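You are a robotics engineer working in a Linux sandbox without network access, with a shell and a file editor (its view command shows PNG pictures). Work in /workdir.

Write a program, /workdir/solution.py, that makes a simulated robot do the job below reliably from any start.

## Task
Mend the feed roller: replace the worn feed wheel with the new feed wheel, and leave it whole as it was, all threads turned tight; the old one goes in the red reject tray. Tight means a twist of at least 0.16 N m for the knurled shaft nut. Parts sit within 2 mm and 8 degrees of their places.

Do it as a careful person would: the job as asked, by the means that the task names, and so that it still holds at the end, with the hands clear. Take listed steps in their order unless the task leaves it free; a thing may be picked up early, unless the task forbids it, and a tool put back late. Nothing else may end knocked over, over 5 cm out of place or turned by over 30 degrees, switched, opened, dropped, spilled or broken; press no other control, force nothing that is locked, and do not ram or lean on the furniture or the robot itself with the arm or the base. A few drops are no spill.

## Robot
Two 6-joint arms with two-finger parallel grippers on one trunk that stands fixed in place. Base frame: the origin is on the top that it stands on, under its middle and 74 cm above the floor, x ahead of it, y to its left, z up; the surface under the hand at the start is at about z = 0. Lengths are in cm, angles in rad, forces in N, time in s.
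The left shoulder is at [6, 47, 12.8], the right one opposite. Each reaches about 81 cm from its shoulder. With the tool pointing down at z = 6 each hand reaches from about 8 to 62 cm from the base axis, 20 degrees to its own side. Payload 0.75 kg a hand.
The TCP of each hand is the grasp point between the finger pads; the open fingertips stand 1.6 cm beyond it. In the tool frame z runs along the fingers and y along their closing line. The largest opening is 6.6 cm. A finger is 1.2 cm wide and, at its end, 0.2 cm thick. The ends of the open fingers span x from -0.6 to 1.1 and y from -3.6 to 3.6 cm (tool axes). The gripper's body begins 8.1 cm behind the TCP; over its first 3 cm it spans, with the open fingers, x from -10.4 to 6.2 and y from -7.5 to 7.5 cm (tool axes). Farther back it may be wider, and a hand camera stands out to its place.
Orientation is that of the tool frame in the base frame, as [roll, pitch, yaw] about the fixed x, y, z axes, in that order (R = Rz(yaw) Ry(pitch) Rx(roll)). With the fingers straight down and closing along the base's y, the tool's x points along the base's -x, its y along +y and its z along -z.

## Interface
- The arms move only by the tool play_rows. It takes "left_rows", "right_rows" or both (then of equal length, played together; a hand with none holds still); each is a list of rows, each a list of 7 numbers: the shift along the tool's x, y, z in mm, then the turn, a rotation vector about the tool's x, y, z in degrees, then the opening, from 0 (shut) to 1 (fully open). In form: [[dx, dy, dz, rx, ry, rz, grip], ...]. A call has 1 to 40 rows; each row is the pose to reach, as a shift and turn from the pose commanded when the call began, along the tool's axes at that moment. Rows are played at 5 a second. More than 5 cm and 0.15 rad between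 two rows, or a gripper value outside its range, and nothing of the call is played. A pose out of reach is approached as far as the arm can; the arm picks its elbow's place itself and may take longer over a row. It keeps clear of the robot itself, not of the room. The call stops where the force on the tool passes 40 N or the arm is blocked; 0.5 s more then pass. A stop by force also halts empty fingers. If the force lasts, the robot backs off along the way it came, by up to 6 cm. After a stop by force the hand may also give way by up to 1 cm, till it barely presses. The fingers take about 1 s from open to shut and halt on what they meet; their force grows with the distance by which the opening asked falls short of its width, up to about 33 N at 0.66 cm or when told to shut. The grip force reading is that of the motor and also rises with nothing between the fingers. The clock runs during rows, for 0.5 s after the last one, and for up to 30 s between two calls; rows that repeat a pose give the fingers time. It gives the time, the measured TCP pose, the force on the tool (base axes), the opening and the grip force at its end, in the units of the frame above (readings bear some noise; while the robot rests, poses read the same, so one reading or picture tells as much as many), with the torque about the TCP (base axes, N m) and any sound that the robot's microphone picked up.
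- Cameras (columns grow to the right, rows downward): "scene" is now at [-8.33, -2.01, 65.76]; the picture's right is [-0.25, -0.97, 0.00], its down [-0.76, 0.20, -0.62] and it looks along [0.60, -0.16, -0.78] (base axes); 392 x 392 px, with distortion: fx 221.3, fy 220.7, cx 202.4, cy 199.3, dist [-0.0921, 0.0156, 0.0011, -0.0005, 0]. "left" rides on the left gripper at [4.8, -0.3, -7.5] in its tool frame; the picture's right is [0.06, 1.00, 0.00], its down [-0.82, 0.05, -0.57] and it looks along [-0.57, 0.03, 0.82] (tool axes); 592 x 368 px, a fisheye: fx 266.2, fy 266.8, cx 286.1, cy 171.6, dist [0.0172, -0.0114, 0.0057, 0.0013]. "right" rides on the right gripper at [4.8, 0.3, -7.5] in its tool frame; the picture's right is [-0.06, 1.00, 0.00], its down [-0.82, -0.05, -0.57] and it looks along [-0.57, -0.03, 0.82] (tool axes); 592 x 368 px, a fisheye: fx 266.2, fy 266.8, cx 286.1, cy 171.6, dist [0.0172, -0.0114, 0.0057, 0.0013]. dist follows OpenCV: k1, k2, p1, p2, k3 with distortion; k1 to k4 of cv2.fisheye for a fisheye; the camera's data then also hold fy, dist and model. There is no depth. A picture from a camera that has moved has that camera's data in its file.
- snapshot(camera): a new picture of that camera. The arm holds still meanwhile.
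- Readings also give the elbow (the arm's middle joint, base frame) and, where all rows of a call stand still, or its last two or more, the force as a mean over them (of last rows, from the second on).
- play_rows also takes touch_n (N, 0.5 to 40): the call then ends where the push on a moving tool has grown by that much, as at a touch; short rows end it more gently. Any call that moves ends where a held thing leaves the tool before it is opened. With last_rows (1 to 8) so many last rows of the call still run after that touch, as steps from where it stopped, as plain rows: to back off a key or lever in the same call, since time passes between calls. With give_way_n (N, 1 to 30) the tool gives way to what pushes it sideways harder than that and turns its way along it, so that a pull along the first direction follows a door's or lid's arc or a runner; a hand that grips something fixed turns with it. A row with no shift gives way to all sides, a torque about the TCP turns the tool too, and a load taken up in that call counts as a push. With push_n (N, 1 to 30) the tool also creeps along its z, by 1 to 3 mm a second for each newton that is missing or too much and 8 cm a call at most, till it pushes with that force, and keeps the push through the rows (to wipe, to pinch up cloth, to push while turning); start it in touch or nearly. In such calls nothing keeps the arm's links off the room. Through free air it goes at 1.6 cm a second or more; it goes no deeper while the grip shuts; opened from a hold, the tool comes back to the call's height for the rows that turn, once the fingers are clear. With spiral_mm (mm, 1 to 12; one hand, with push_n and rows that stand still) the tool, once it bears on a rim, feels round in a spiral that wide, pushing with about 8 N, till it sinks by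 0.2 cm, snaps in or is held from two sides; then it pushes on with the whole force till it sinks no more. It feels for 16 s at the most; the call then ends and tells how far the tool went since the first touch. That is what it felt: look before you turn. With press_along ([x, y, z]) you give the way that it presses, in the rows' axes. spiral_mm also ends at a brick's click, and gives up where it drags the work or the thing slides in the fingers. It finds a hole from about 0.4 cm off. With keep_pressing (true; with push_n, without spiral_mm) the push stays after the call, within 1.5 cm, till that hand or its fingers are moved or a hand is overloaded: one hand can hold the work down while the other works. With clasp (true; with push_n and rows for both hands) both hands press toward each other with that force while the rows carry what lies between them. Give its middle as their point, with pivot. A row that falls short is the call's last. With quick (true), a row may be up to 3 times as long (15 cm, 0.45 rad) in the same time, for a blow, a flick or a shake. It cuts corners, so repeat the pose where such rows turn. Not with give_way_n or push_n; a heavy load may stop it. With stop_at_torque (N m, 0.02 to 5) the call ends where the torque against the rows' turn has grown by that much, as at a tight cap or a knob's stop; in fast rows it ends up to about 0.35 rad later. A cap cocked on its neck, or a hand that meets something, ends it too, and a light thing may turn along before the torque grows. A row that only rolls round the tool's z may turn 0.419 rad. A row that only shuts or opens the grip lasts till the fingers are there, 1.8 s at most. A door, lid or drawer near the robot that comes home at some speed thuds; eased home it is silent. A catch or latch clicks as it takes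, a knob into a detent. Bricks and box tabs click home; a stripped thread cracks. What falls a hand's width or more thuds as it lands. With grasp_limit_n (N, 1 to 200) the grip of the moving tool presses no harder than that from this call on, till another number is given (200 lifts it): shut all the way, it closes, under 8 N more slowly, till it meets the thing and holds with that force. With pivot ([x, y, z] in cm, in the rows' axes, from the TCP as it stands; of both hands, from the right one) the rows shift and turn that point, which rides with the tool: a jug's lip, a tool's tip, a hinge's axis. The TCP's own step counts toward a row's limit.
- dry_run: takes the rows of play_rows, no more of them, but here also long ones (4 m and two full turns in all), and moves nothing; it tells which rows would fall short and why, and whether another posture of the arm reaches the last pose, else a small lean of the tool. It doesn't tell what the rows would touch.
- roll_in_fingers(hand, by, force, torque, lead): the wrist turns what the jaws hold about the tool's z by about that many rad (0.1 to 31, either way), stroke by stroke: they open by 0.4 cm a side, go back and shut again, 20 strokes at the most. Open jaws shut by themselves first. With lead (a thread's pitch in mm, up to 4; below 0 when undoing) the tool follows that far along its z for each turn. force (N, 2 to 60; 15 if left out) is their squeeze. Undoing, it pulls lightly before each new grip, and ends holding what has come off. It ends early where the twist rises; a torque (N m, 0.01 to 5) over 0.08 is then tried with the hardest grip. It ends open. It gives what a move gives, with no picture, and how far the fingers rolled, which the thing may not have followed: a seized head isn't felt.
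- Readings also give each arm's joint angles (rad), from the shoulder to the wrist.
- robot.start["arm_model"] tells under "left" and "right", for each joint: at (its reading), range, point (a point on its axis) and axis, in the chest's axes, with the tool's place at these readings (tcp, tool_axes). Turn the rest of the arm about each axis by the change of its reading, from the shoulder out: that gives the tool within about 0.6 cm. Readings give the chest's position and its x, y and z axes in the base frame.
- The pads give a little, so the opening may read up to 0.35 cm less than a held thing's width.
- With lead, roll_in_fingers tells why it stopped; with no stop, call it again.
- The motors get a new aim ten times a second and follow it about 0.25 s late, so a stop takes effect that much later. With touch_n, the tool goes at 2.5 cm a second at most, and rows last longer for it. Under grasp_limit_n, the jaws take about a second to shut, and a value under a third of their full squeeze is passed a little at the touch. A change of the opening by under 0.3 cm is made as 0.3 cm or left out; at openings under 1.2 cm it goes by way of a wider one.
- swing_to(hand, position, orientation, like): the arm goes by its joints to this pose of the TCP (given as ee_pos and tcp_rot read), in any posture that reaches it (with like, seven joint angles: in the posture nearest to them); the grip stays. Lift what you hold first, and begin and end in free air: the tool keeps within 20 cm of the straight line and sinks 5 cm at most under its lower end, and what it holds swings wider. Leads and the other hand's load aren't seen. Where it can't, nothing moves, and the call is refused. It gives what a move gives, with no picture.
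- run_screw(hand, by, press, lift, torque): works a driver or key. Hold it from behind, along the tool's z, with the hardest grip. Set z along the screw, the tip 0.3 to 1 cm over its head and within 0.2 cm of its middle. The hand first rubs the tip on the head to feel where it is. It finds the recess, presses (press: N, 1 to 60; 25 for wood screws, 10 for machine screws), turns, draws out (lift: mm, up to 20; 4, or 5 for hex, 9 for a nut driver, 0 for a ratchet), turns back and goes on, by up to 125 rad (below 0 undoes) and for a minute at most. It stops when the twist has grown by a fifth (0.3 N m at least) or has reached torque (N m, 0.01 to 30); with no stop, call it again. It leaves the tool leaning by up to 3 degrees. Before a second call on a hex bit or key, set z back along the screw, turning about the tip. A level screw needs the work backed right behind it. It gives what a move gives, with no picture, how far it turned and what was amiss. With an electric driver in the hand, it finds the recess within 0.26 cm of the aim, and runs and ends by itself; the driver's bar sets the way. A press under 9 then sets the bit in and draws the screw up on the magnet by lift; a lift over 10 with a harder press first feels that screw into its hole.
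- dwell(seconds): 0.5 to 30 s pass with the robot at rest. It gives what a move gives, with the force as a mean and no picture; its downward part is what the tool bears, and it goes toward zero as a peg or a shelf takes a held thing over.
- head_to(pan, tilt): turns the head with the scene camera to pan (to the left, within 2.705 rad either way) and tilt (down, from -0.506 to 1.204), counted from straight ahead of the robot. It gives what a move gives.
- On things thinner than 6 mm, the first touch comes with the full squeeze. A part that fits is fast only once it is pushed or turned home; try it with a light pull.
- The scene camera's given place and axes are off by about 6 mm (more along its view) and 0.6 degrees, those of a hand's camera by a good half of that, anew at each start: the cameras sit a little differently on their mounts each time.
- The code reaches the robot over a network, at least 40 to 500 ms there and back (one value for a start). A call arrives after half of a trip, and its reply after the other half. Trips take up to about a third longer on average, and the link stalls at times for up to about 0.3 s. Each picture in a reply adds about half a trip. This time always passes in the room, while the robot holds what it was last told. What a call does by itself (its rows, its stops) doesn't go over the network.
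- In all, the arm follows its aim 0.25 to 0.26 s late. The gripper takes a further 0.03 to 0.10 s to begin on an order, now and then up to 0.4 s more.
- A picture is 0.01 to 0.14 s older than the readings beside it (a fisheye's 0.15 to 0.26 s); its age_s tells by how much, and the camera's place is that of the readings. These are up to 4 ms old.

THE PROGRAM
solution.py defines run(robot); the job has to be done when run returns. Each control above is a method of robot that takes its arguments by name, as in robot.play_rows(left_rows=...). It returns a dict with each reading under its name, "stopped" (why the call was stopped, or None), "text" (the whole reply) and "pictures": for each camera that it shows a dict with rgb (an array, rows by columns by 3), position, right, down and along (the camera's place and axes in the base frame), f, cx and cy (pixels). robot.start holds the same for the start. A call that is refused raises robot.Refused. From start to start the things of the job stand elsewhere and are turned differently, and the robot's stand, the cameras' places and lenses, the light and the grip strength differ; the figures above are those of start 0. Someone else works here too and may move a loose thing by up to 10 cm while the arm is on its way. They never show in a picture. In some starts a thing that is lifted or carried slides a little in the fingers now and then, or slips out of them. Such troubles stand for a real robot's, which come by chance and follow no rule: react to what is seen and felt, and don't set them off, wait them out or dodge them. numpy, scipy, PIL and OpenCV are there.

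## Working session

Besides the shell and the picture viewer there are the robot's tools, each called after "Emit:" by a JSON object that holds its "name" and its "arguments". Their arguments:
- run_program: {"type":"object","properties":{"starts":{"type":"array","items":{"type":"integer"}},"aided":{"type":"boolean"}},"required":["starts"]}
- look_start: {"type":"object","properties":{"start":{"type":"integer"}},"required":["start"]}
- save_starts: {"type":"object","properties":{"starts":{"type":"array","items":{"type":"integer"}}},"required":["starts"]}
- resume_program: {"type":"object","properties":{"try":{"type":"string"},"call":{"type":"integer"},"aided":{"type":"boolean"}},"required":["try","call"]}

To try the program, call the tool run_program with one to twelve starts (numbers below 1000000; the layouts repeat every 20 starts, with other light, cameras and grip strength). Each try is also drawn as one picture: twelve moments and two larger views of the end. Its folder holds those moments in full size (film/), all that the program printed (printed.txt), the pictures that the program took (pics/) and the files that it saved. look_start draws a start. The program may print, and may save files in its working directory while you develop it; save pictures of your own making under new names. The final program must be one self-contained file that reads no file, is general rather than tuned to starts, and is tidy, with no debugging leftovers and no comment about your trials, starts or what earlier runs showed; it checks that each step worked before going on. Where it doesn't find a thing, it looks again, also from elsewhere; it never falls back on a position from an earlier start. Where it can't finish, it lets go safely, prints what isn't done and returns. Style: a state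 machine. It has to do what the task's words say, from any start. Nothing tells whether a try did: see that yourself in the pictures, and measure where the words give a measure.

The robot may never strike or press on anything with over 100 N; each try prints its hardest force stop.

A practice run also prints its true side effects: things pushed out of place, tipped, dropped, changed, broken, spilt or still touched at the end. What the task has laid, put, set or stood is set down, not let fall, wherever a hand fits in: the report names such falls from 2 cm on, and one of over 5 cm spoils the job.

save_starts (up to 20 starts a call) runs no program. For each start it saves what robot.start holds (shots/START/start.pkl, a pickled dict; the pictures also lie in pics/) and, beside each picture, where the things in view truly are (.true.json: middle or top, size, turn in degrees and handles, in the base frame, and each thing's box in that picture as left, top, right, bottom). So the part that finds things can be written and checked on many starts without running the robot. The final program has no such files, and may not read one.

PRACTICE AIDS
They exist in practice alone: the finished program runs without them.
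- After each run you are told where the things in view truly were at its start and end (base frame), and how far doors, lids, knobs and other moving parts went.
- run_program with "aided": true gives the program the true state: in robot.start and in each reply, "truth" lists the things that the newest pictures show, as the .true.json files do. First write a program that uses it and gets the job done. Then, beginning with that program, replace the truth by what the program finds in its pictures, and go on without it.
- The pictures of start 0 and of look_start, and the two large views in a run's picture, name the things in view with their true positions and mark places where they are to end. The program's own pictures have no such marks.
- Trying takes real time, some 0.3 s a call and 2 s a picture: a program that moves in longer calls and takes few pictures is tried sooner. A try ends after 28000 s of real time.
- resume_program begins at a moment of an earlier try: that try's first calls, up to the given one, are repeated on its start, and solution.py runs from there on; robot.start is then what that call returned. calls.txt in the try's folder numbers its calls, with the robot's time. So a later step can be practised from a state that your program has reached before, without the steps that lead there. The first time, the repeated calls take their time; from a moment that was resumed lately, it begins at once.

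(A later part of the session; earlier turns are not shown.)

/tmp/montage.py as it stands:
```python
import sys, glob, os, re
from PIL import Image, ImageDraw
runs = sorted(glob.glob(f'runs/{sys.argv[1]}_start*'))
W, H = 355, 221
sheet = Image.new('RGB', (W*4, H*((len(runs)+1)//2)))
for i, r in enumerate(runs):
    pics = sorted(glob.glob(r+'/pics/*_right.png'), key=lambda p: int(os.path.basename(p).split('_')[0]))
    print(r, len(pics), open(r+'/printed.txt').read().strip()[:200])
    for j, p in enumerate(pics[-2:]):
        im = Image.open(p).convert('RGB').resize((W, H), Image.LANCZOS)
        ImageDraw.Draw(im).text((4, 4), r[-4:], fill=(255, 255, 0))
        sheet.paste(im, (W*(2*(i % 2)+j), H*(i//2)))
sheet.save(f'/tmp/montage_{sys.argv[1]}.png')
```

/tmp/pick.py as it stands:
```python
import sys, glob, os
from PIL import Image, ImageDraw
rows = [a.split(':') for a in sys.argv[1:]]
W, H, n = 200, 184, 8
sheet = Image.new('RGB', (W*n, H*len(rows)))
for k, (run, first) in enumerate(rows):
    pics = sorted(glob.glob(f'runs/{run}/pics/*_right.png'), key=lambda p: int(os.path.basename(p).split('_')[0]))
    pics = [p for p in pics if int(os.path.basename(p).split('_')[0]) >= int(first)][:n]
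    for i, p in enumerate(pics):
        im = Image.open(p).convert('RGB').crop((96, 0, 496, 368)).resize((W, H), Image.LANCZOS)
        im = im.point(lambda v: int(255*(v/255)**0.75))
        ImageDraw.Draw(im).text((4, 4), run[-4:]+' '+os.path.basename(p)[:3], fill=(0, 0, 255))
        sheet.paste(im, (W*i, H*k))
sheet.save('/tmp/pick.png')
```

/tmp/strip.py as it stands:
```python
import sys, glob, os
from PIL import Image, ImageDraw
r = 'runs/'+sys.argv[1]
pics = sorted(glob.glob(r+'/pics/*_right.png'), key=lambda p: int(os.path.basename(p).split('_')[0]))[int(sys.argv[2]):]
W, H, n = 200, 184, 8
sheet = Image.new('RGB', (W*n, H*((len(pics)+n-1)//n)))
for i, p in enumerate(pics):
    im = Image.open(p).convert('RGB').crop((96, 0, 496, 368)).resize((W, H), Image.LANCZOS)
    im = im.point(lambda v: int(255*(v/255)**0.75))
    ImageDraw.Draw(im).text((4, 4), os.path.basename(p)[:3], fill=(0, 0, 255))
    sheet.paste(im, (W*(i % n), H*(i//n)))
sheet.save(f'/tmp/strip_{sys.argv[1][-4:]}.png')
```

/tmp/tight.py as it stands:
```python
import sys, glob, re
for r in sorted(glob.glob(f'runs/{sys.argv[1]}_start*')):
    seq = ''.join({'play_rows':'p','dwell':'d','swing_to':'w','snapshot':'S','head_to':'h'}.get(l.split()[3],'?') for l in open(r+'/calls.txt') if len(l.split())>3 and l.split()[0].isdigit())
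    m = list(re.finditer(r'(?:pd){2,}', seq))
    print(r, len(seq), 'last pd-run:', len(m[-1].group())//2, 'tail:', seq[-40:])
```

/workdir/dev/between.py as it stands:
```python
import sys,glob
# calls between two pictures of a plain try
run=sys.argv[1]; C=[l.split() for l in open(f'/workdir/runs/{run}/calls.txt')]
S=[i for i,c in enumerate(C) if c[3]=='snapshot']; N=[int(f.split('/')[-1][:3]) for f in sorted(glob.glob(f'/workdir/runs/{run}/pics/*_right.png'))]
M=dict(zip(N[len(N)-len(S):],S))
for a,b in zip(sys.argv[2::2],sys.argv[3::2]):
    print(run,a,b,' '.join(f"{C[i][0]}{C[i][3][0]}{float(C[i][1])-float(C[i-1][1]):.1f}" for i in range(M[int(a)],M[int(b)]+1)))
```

```bash
cd /workdir; cp solution.py /tmp/solution_056.py; python /tmp/montage.py 056; python /tmp/tight.py 056; for s in 1340 1341 1342 1343 1344 1345 1346 1347 1348 1349; do echo -n "$s: "; ls runs/056_start$s/pics/*_right.png | xargs -n1 basename | cut -c1-3 | tr '\n' ' '; echo; python /tmp/strip.py 056_start$s 12; done
```

```text
runs/056_start1340 49 The roller is mended.
runs/056_start1341 45 The roller is mended.
runs/056_start1342 64 The roller is mended.
runs/056_start1343 45 The roller is mended.
runs/056_start1344 45 The roller is mended.
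runs/056_start1345 45 The roller is mended.
runs/056_start1346 45 The roller is mended.
runs/056_start1347 51 The roller is mended.
runs/056_start1348 45 The roller is mended.
runs/056_start1349 52 The roller is mended.
runs/056_start1340 388 last pd-run: 5 tail: pppppppppppppppppppppdpdpdpdpdppwpdSpdSp
runs/056_start1341 356 last pd-run: 4 tail: pppppppppppppppppppppdpdpdpdppwpddSpddSp
runs/056_start1342 474 last pd-run: 9 tail: ppppppppppppdpdpdpdpdpdpdpdpdppwpdSpddSp
runs/056_start1343 353 last pd-run: 4 tail: ppppppppppppppppppppppdpdpdpdppwpdSpddSp
runs/056_start1344 362 last pd-run: 3 tail: ppppppppppppppppppppppppdpdpdppwpdSpddSp
runs/056_start1345 357 last pd-run: 4 tail: pppppppppppppppppppppdpdpdpdppwpddSpddSp
runs/056_start1346 366 last pd-run: 8 tail: pppppppppppppdpdpdpdpdpdpdpdppwpddSpddSp
runs/056_start1347 396 last pd-run: 4 tail: ppppppppppppppppppppppdpdpdpdppwpddSpdSp
runs/056_start1348 354 last pd-run: 5 tail: pppppppppppppppppppppdpdpdpdpdppwpdSpdSp
runs/056_start1349 400 last pd-run: 4 tail: pppppppppppppppppppppdpdpdpdppwpddSpddSp
1340: 000 006 010 014 019 023 028 032 036 039 043 047 051 056 117 124 133 140 150 157 166 174 189 196 208 215 221 229 233 236 240 249 262 266 274 287 291 297 309 313 321 331 336 344 354 358 365 434 437 
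1341: 000 006 010 014 019 023 028 032 036 040 043 047 052 056 115 122 133 140 155 163 172 178 188 194 205 212 217 224 237 242 249 261 265 273 286 290 297 308 312 319 330 333 340 398 402 
1342: 000 006 010 014 019 024 029 033 037 042 045 049 053 058 118 131 138 150 158 169 176 184 192 202 209 212 219 232 235 238 241 245 249 255 267 271 279 293 297 304 316 320 327 338 342 349 355 359 370 374 382 392 402 409 414 422 429 433 440 447 451 458 522 526 
1343: 000 006 010 014 019 023 028 032 036 041 045 048 053 058 115 123 132 139 149 156 165 173 185 191 203 210 214 222 234 237 245 257 260 269 281 286 294 306 310 316 326 329 338 394 398 
1344: 000 006 010 014 019 023 028 033 037 042 045 050 056 061 120 128 138 145 159 165 176 183 194 200 214 220 225 231 244 249 257 269 273 282 295 298 305 317 321 329 339 343 350 405 410 
1345: 000 006 010 014 019 023 028 033 037 042 045 049 053 058 113 120 130 138 152 160 170 178 190 197 207 214 218 224 237 242 249 262 266 273 286 290 297 309 313 321 332 336 344 399 403 
1346: 000 006 010 014 017 022 026 029 033 037 040 044 048 053 109 116 130 136 146 152 165 171 184 190 200 206 210 216 229 234 240 252 256 264 276 279 285 296 300 308 319 323 331 407 411 
1347: 000 007 011 016 020 024 028 031 035 039 042 046 050 054 121 128 138 144 157 164 176 182 190 197 212 218 222 226 229 237 251 255 262 275 279 286 300 304 312 325 329 337 347 350 358 363 369 373 379 441 444 
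1348: 000 006 010 014 019 023 028 033 037 040 044 047 051 056 113 121 131 138 149 155 165 173 185 191 204 210 215 221 234 238 245 258 262 270 282 285 291 304 308 316 326 329 337 395 399 
1349: 000 005 010 014 018 022 026 029 033 037 040 044 048 052 110 117 128 135 148 154 167 173 185 192 205 212 216 229 236 240 251 264 267 275 286 290 293 296 299 303 312 324 328 335 346 349 356 366 370 377 442 446 
```

View /tmp/montage_056.png

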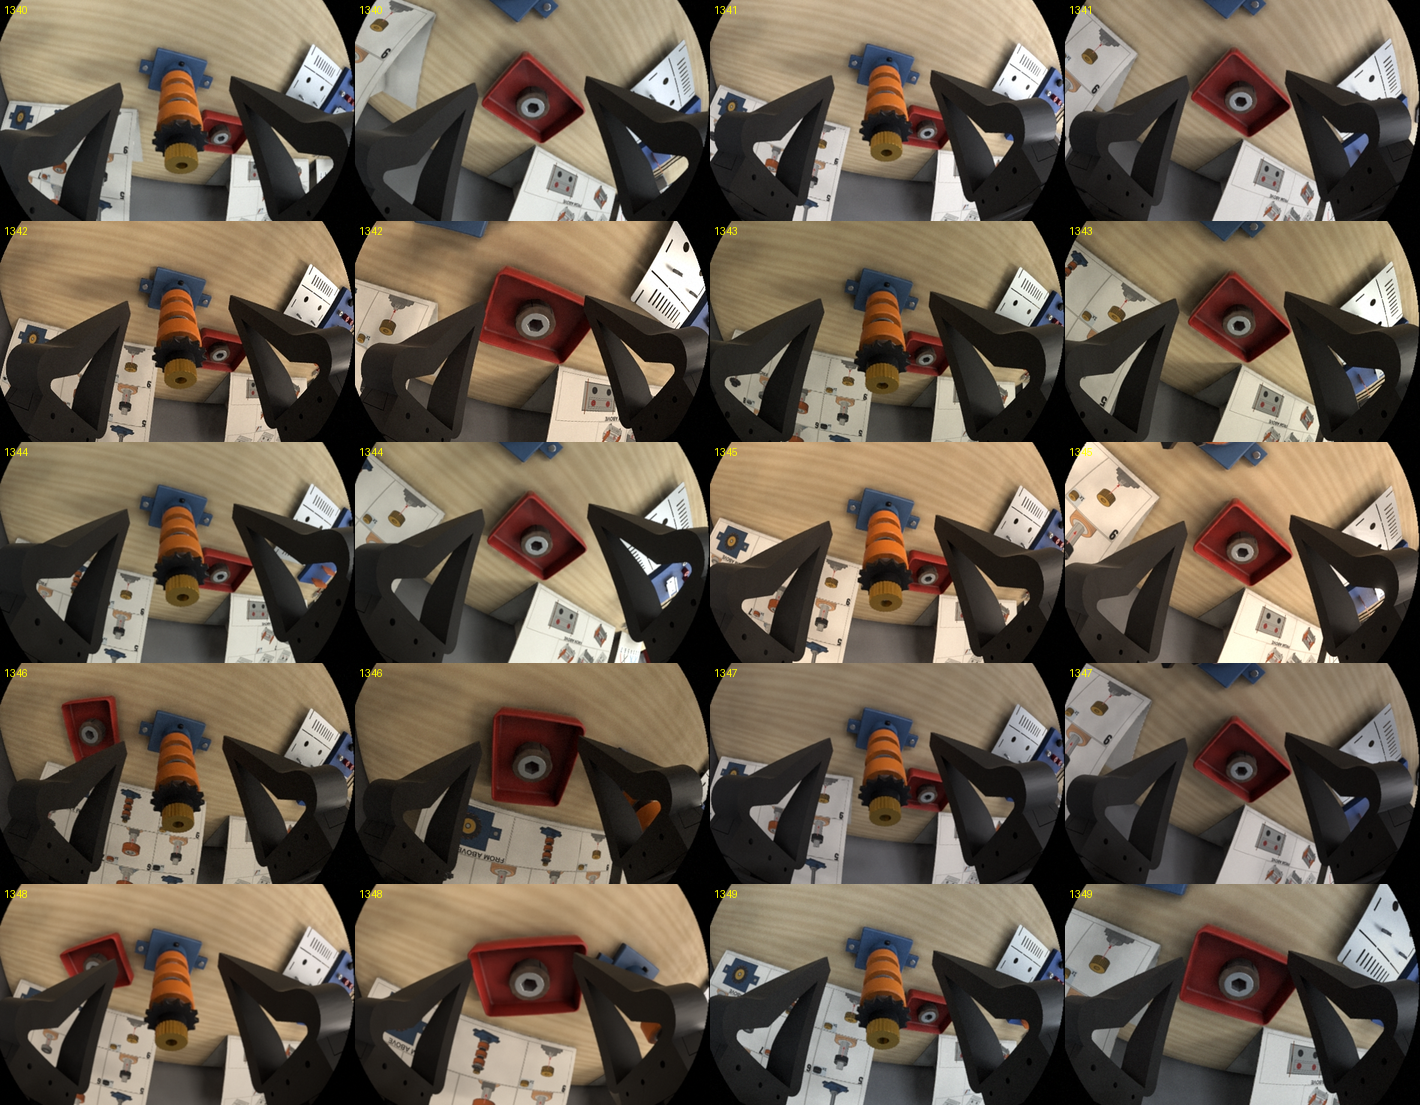

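View /tmp/strip_1342.png

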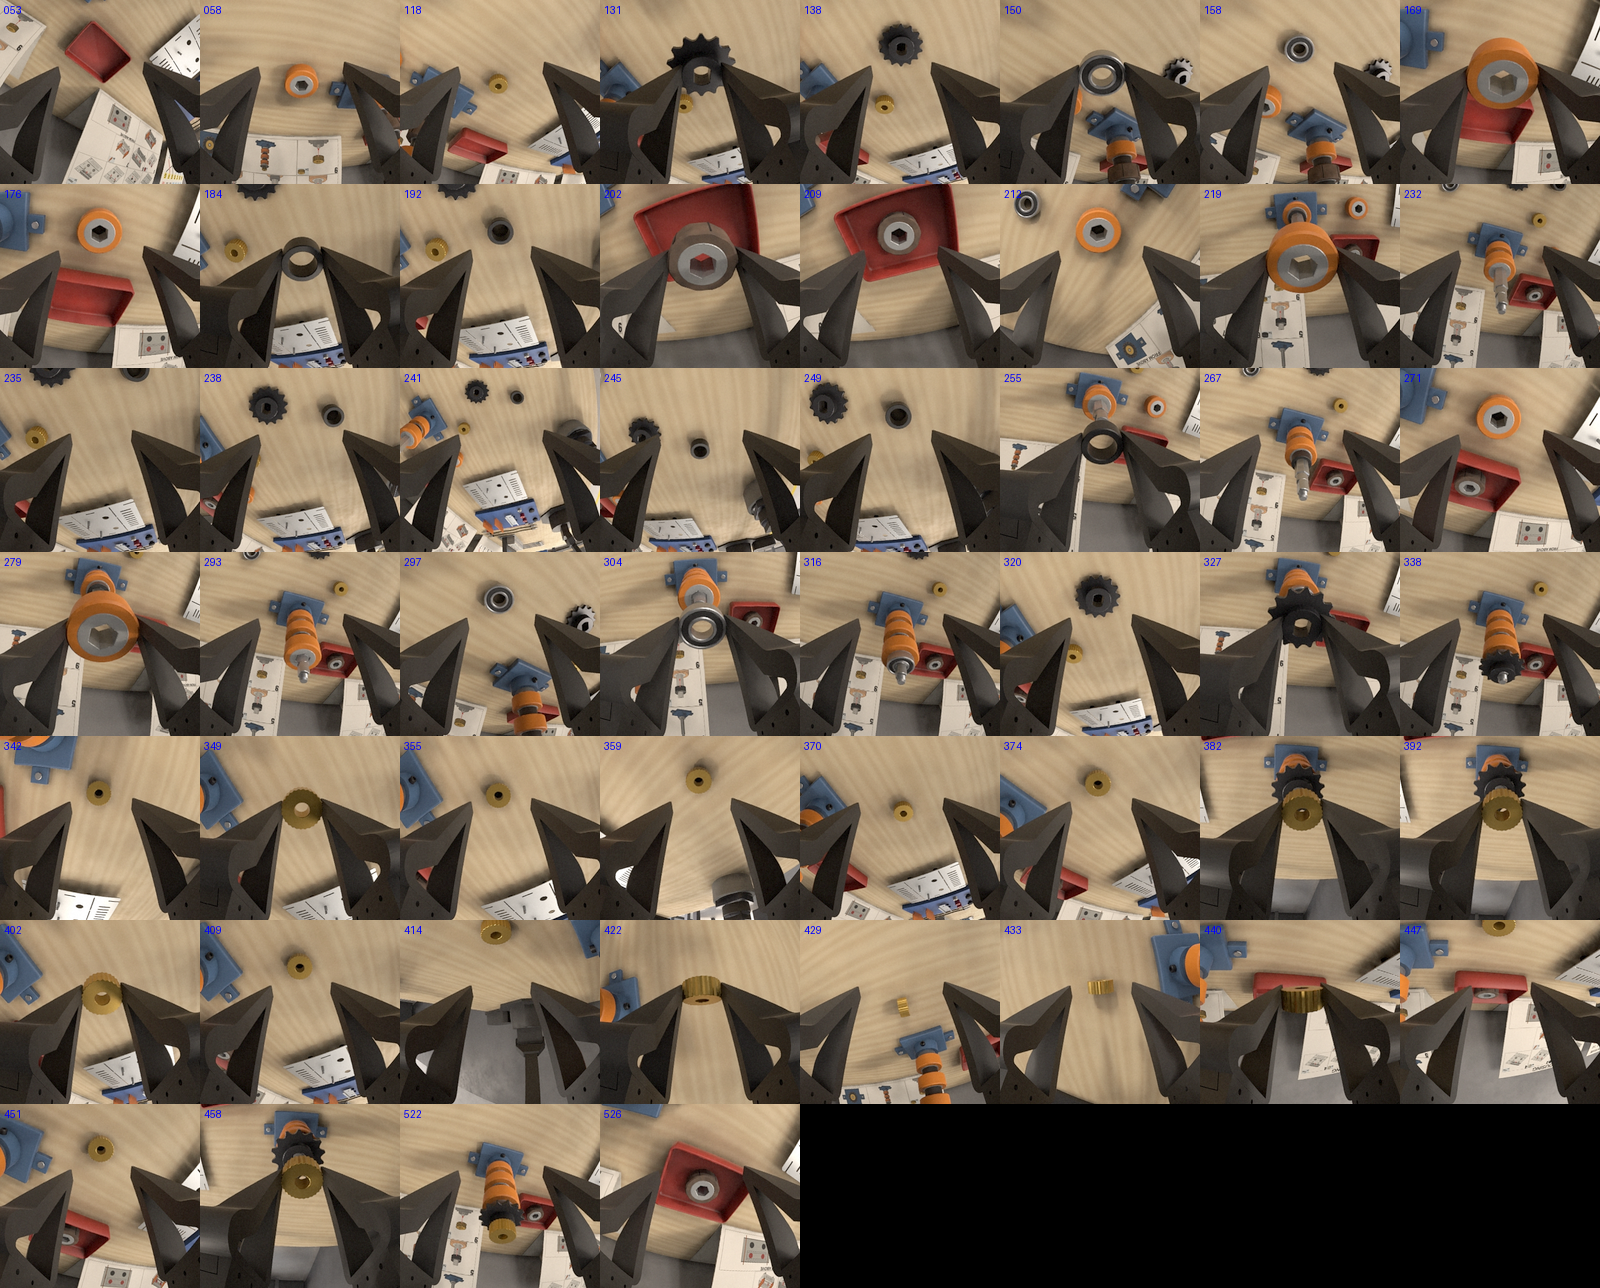

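```bash
cd /workdir; python /tmp/pick.py 056_start1340:208 056_start1347:197 056_start1347:337 056_start1349:205 056_start1349:275; python dev/between.py 056_start1340 221 249;  python dev/between.py 056_start1347 218 237 350 379; python dev/between.py 056_start1349 286 312; python dev/between.py 056_start1342 359 374
```

```text
056_start1340 221 249 184s0.2 185p3.5 186p1.1 187p1.1 188p1.9 189p6.9 190d1.2 191s0.2 192p2.7 193d1.2 194d1.2 195s0.3 196p3.4 197d1.2 198s0.2 199p6.0 200d1.2 201d1.2 202s0.2 203p3.5 204p1.1 205p1.5 206p1.3 207p6.8 208d1.2 209d1.2 210s0.2
056_start1347 218 237 183s0.1 184p8.6 185d1.1 186s0.1 187p5.7 188d1.1 189d1.1 190s0.1 191p4.8 192d1.1 193s0.1 194p3.4 195p1.6 196p1.2 197p4.5 198d1.1 199d1.1 200s0.1
056_start1347 350 379 306s0.1 307p3.3 308p1.1 309p1.4 310p1.2 311p7.9 312d1.1 313d1.1 314s0.1 315p7.3 316d1.1 317d1.1 318s0.1 319p2.9 320p1.6 321p2.5 322p1.6 323d1.1 324s0.1 325p6.1 326d1.1 327d1.1 328s0.1 329p3.4 330p1.2 331p1.2 332p4.3 333d1.1 334s0.1
056_start1349 286 312 248s0.1 249p5.2 250d1.0 251s0.0 252p4.6 253d1.1 254s0.0 255p2.5 256d1.0 257s0.1 258p3.1 259d1.1 260s0.0 261p5.7 262d1.1 263d1.0 264s0.0 265p3.3 266p0.9 267p1.4 268p1.4 269p4.5 270d1.1 271d1.0 272s0.1
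056_start1342 359 374 315s0.1 316p3.3 317p1.4 318p1.3 319p2.1 320p1.0 321s0.9 322p4.4 323d1.1 324d1.0 325s0.1 326p4.2 327d1.1 328d1.1 329s0.1
```

View /tmp/pick.png

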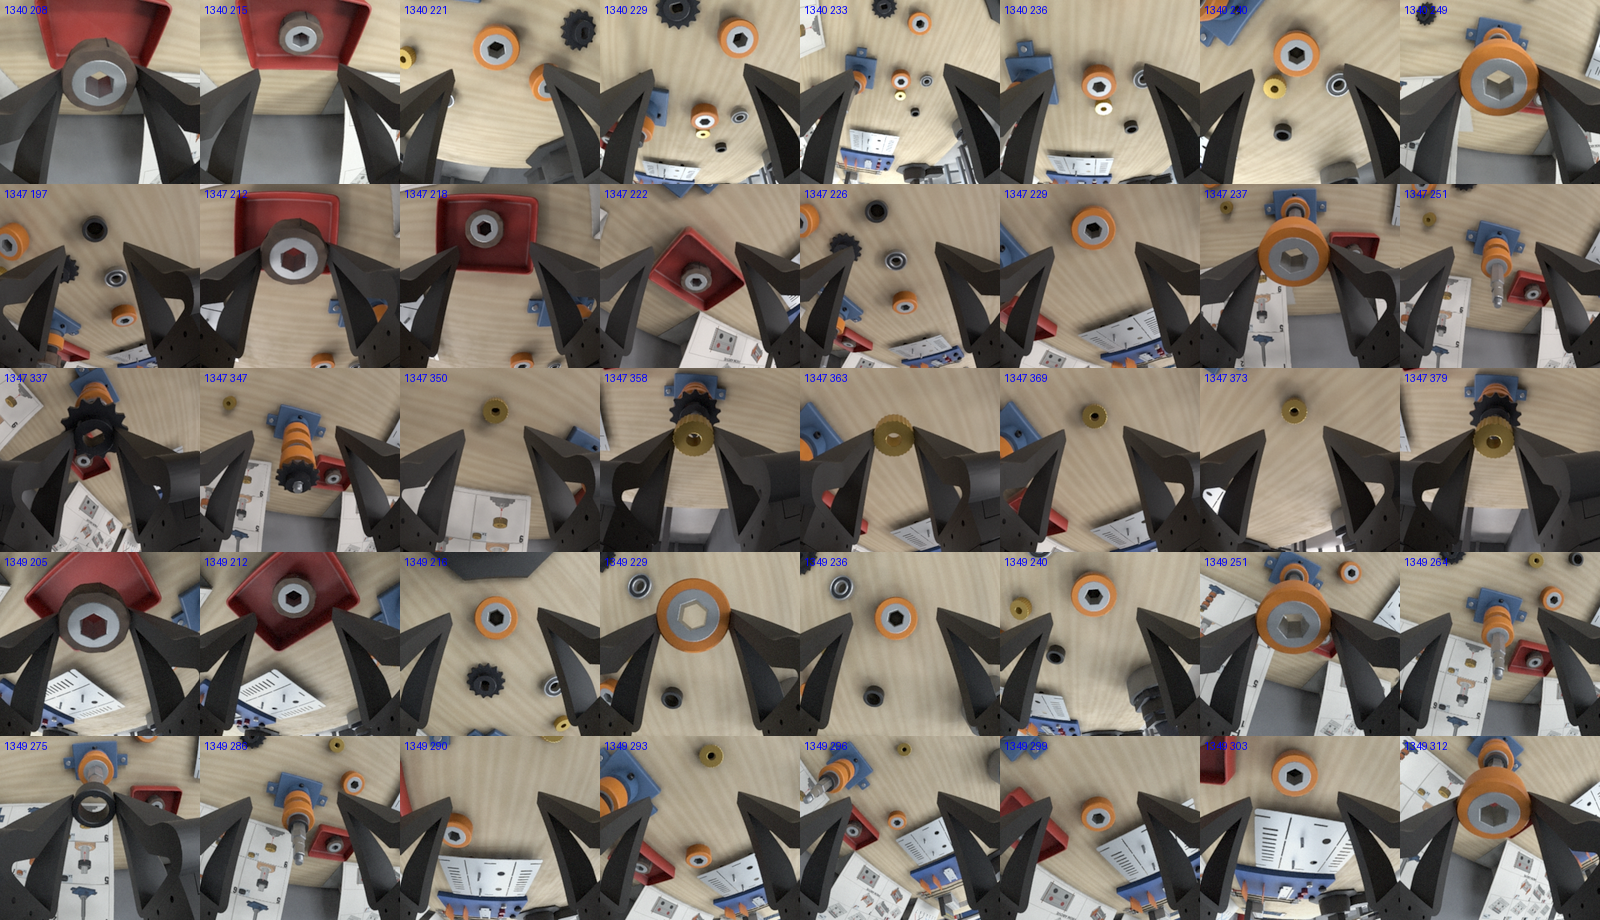

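```bash
cd /workdir; python dev/between.py 055_start1331 337 346; cmp solution.py runs/056_start1349/solution.py && cmp solution.py runs/055_start1330/solution.py && echo same; grep -nE "open\(|pickle|truth|debug|\bdev\(|imwrite|\.save\(|TODO|trial|print\(" solution.py; grep -nE "^(import|from) " solution.py; sed -n 1,25p solution.py; tail -42 solution.py; python -m pyflakes solution.py 2>&1 | head; rm -rf __pycache__ dev/__pycache__
```

```text
055_start1331 337 346 292s0.5 293p4.1 294p1.8 295p1.9 296p3.6 297p1.2 298s1.3 299p2.9 300d1.6 301s0.5
same
1065:    def seat_is_open(self, thing):
1337:        print(f"Not done: {'; '.join(undone)}. Last setback: {self.trouble}." if undone else "The roller is mended.")
1505:        if not lost_at_shaft and self.scene.seat_is_open(thing) and self.examine_shaft(thing):
4:import contextlib
5:import copy
6:import math
7:from collections import Counter
8:from dataclasses import dataclass, replace
9:from enum import Enum, auto
11:import cv2
12:import numpy as np
13:from scipy import ndimage
14:from scipy.optimize import least_squares
15:from scipy.spatial.transform import Rotation
"""Mends the feed roller: takes the stack off its shaft down to the worn wheel, lays that wheel in
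the reject tray, and builds the stack up again with the new wheel. Lengths are in cm, angles in rad.
"""
import contextlib
import copy
import math
from collections import Counter
from dataclasses import dataclass, replace
from enum import Enum, auto

import cv2
import numpy as np
from scipy import ndimage
from scipy.optimize import least_squares
from scipy.spatial.transform import Rotation

# ---------------------------------------------------------------- poses, as 4 x 4 matrices

UP = np.array([0.0, 0.0, 1.0])
inv = np.linalg.inv
norm = np.linalg.norm
rad = math.radians


def unit(v):
        nut.where = Where.LOST
        raise Setback("the nut did not run down")

    def tighten(self):
        """Turns the nut on in small steps till it is tight, and sees that it sits at its height."""
        if self.arm.joints[5] > 2.0:
            self.grip_nut(0.0)
        twists = [0.0]
        while twists[-1] < TIGHT and len(twists) < 17:
            self.turn_nut(0.05, rate=0.025)
            twists.append(self.arm.twist())
        if twists[-1] < TIGHT and min(twists[-3:]) < 0.75 * TIGHT:
            return State.RUN_DOWN
        self.scene.tight, self.thing.where = True, Where.LOST
        self.examine_shaft(self.thing)
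        return State.CHOOSE

    # ------------------------------------------------------------ states: the end

    def inspect(self):
        """Makes sure that the worn wheel still lies in the tray."""
        worn = self.scene.worn
        self.examine(worn, worn.place)
        return State.WITHDRAW if worn.where is Where.TRAY and self.scene.tray.lying else State.CHOOSE

    def give_up(self):
        """Sets down what the hand holds: on a free spot, or else on what is beneath it."""
        if self.hold is not None:
            with contextlib.suppress(Setback):
                self.park()
        if self.hold is not None:
            self.move(shifted(self.arm.aim, -self.foot() * UP), stride=0.5, touch_n=15.0)
            self.end_hold()
        return State.WITHDRAW

    def withdraw(self):
        self.travel(self.home, FULL_OPENING)
        return State.DONE


def run(robot):
    Job(robot).run()
python3.13: No module named pyflakes
```

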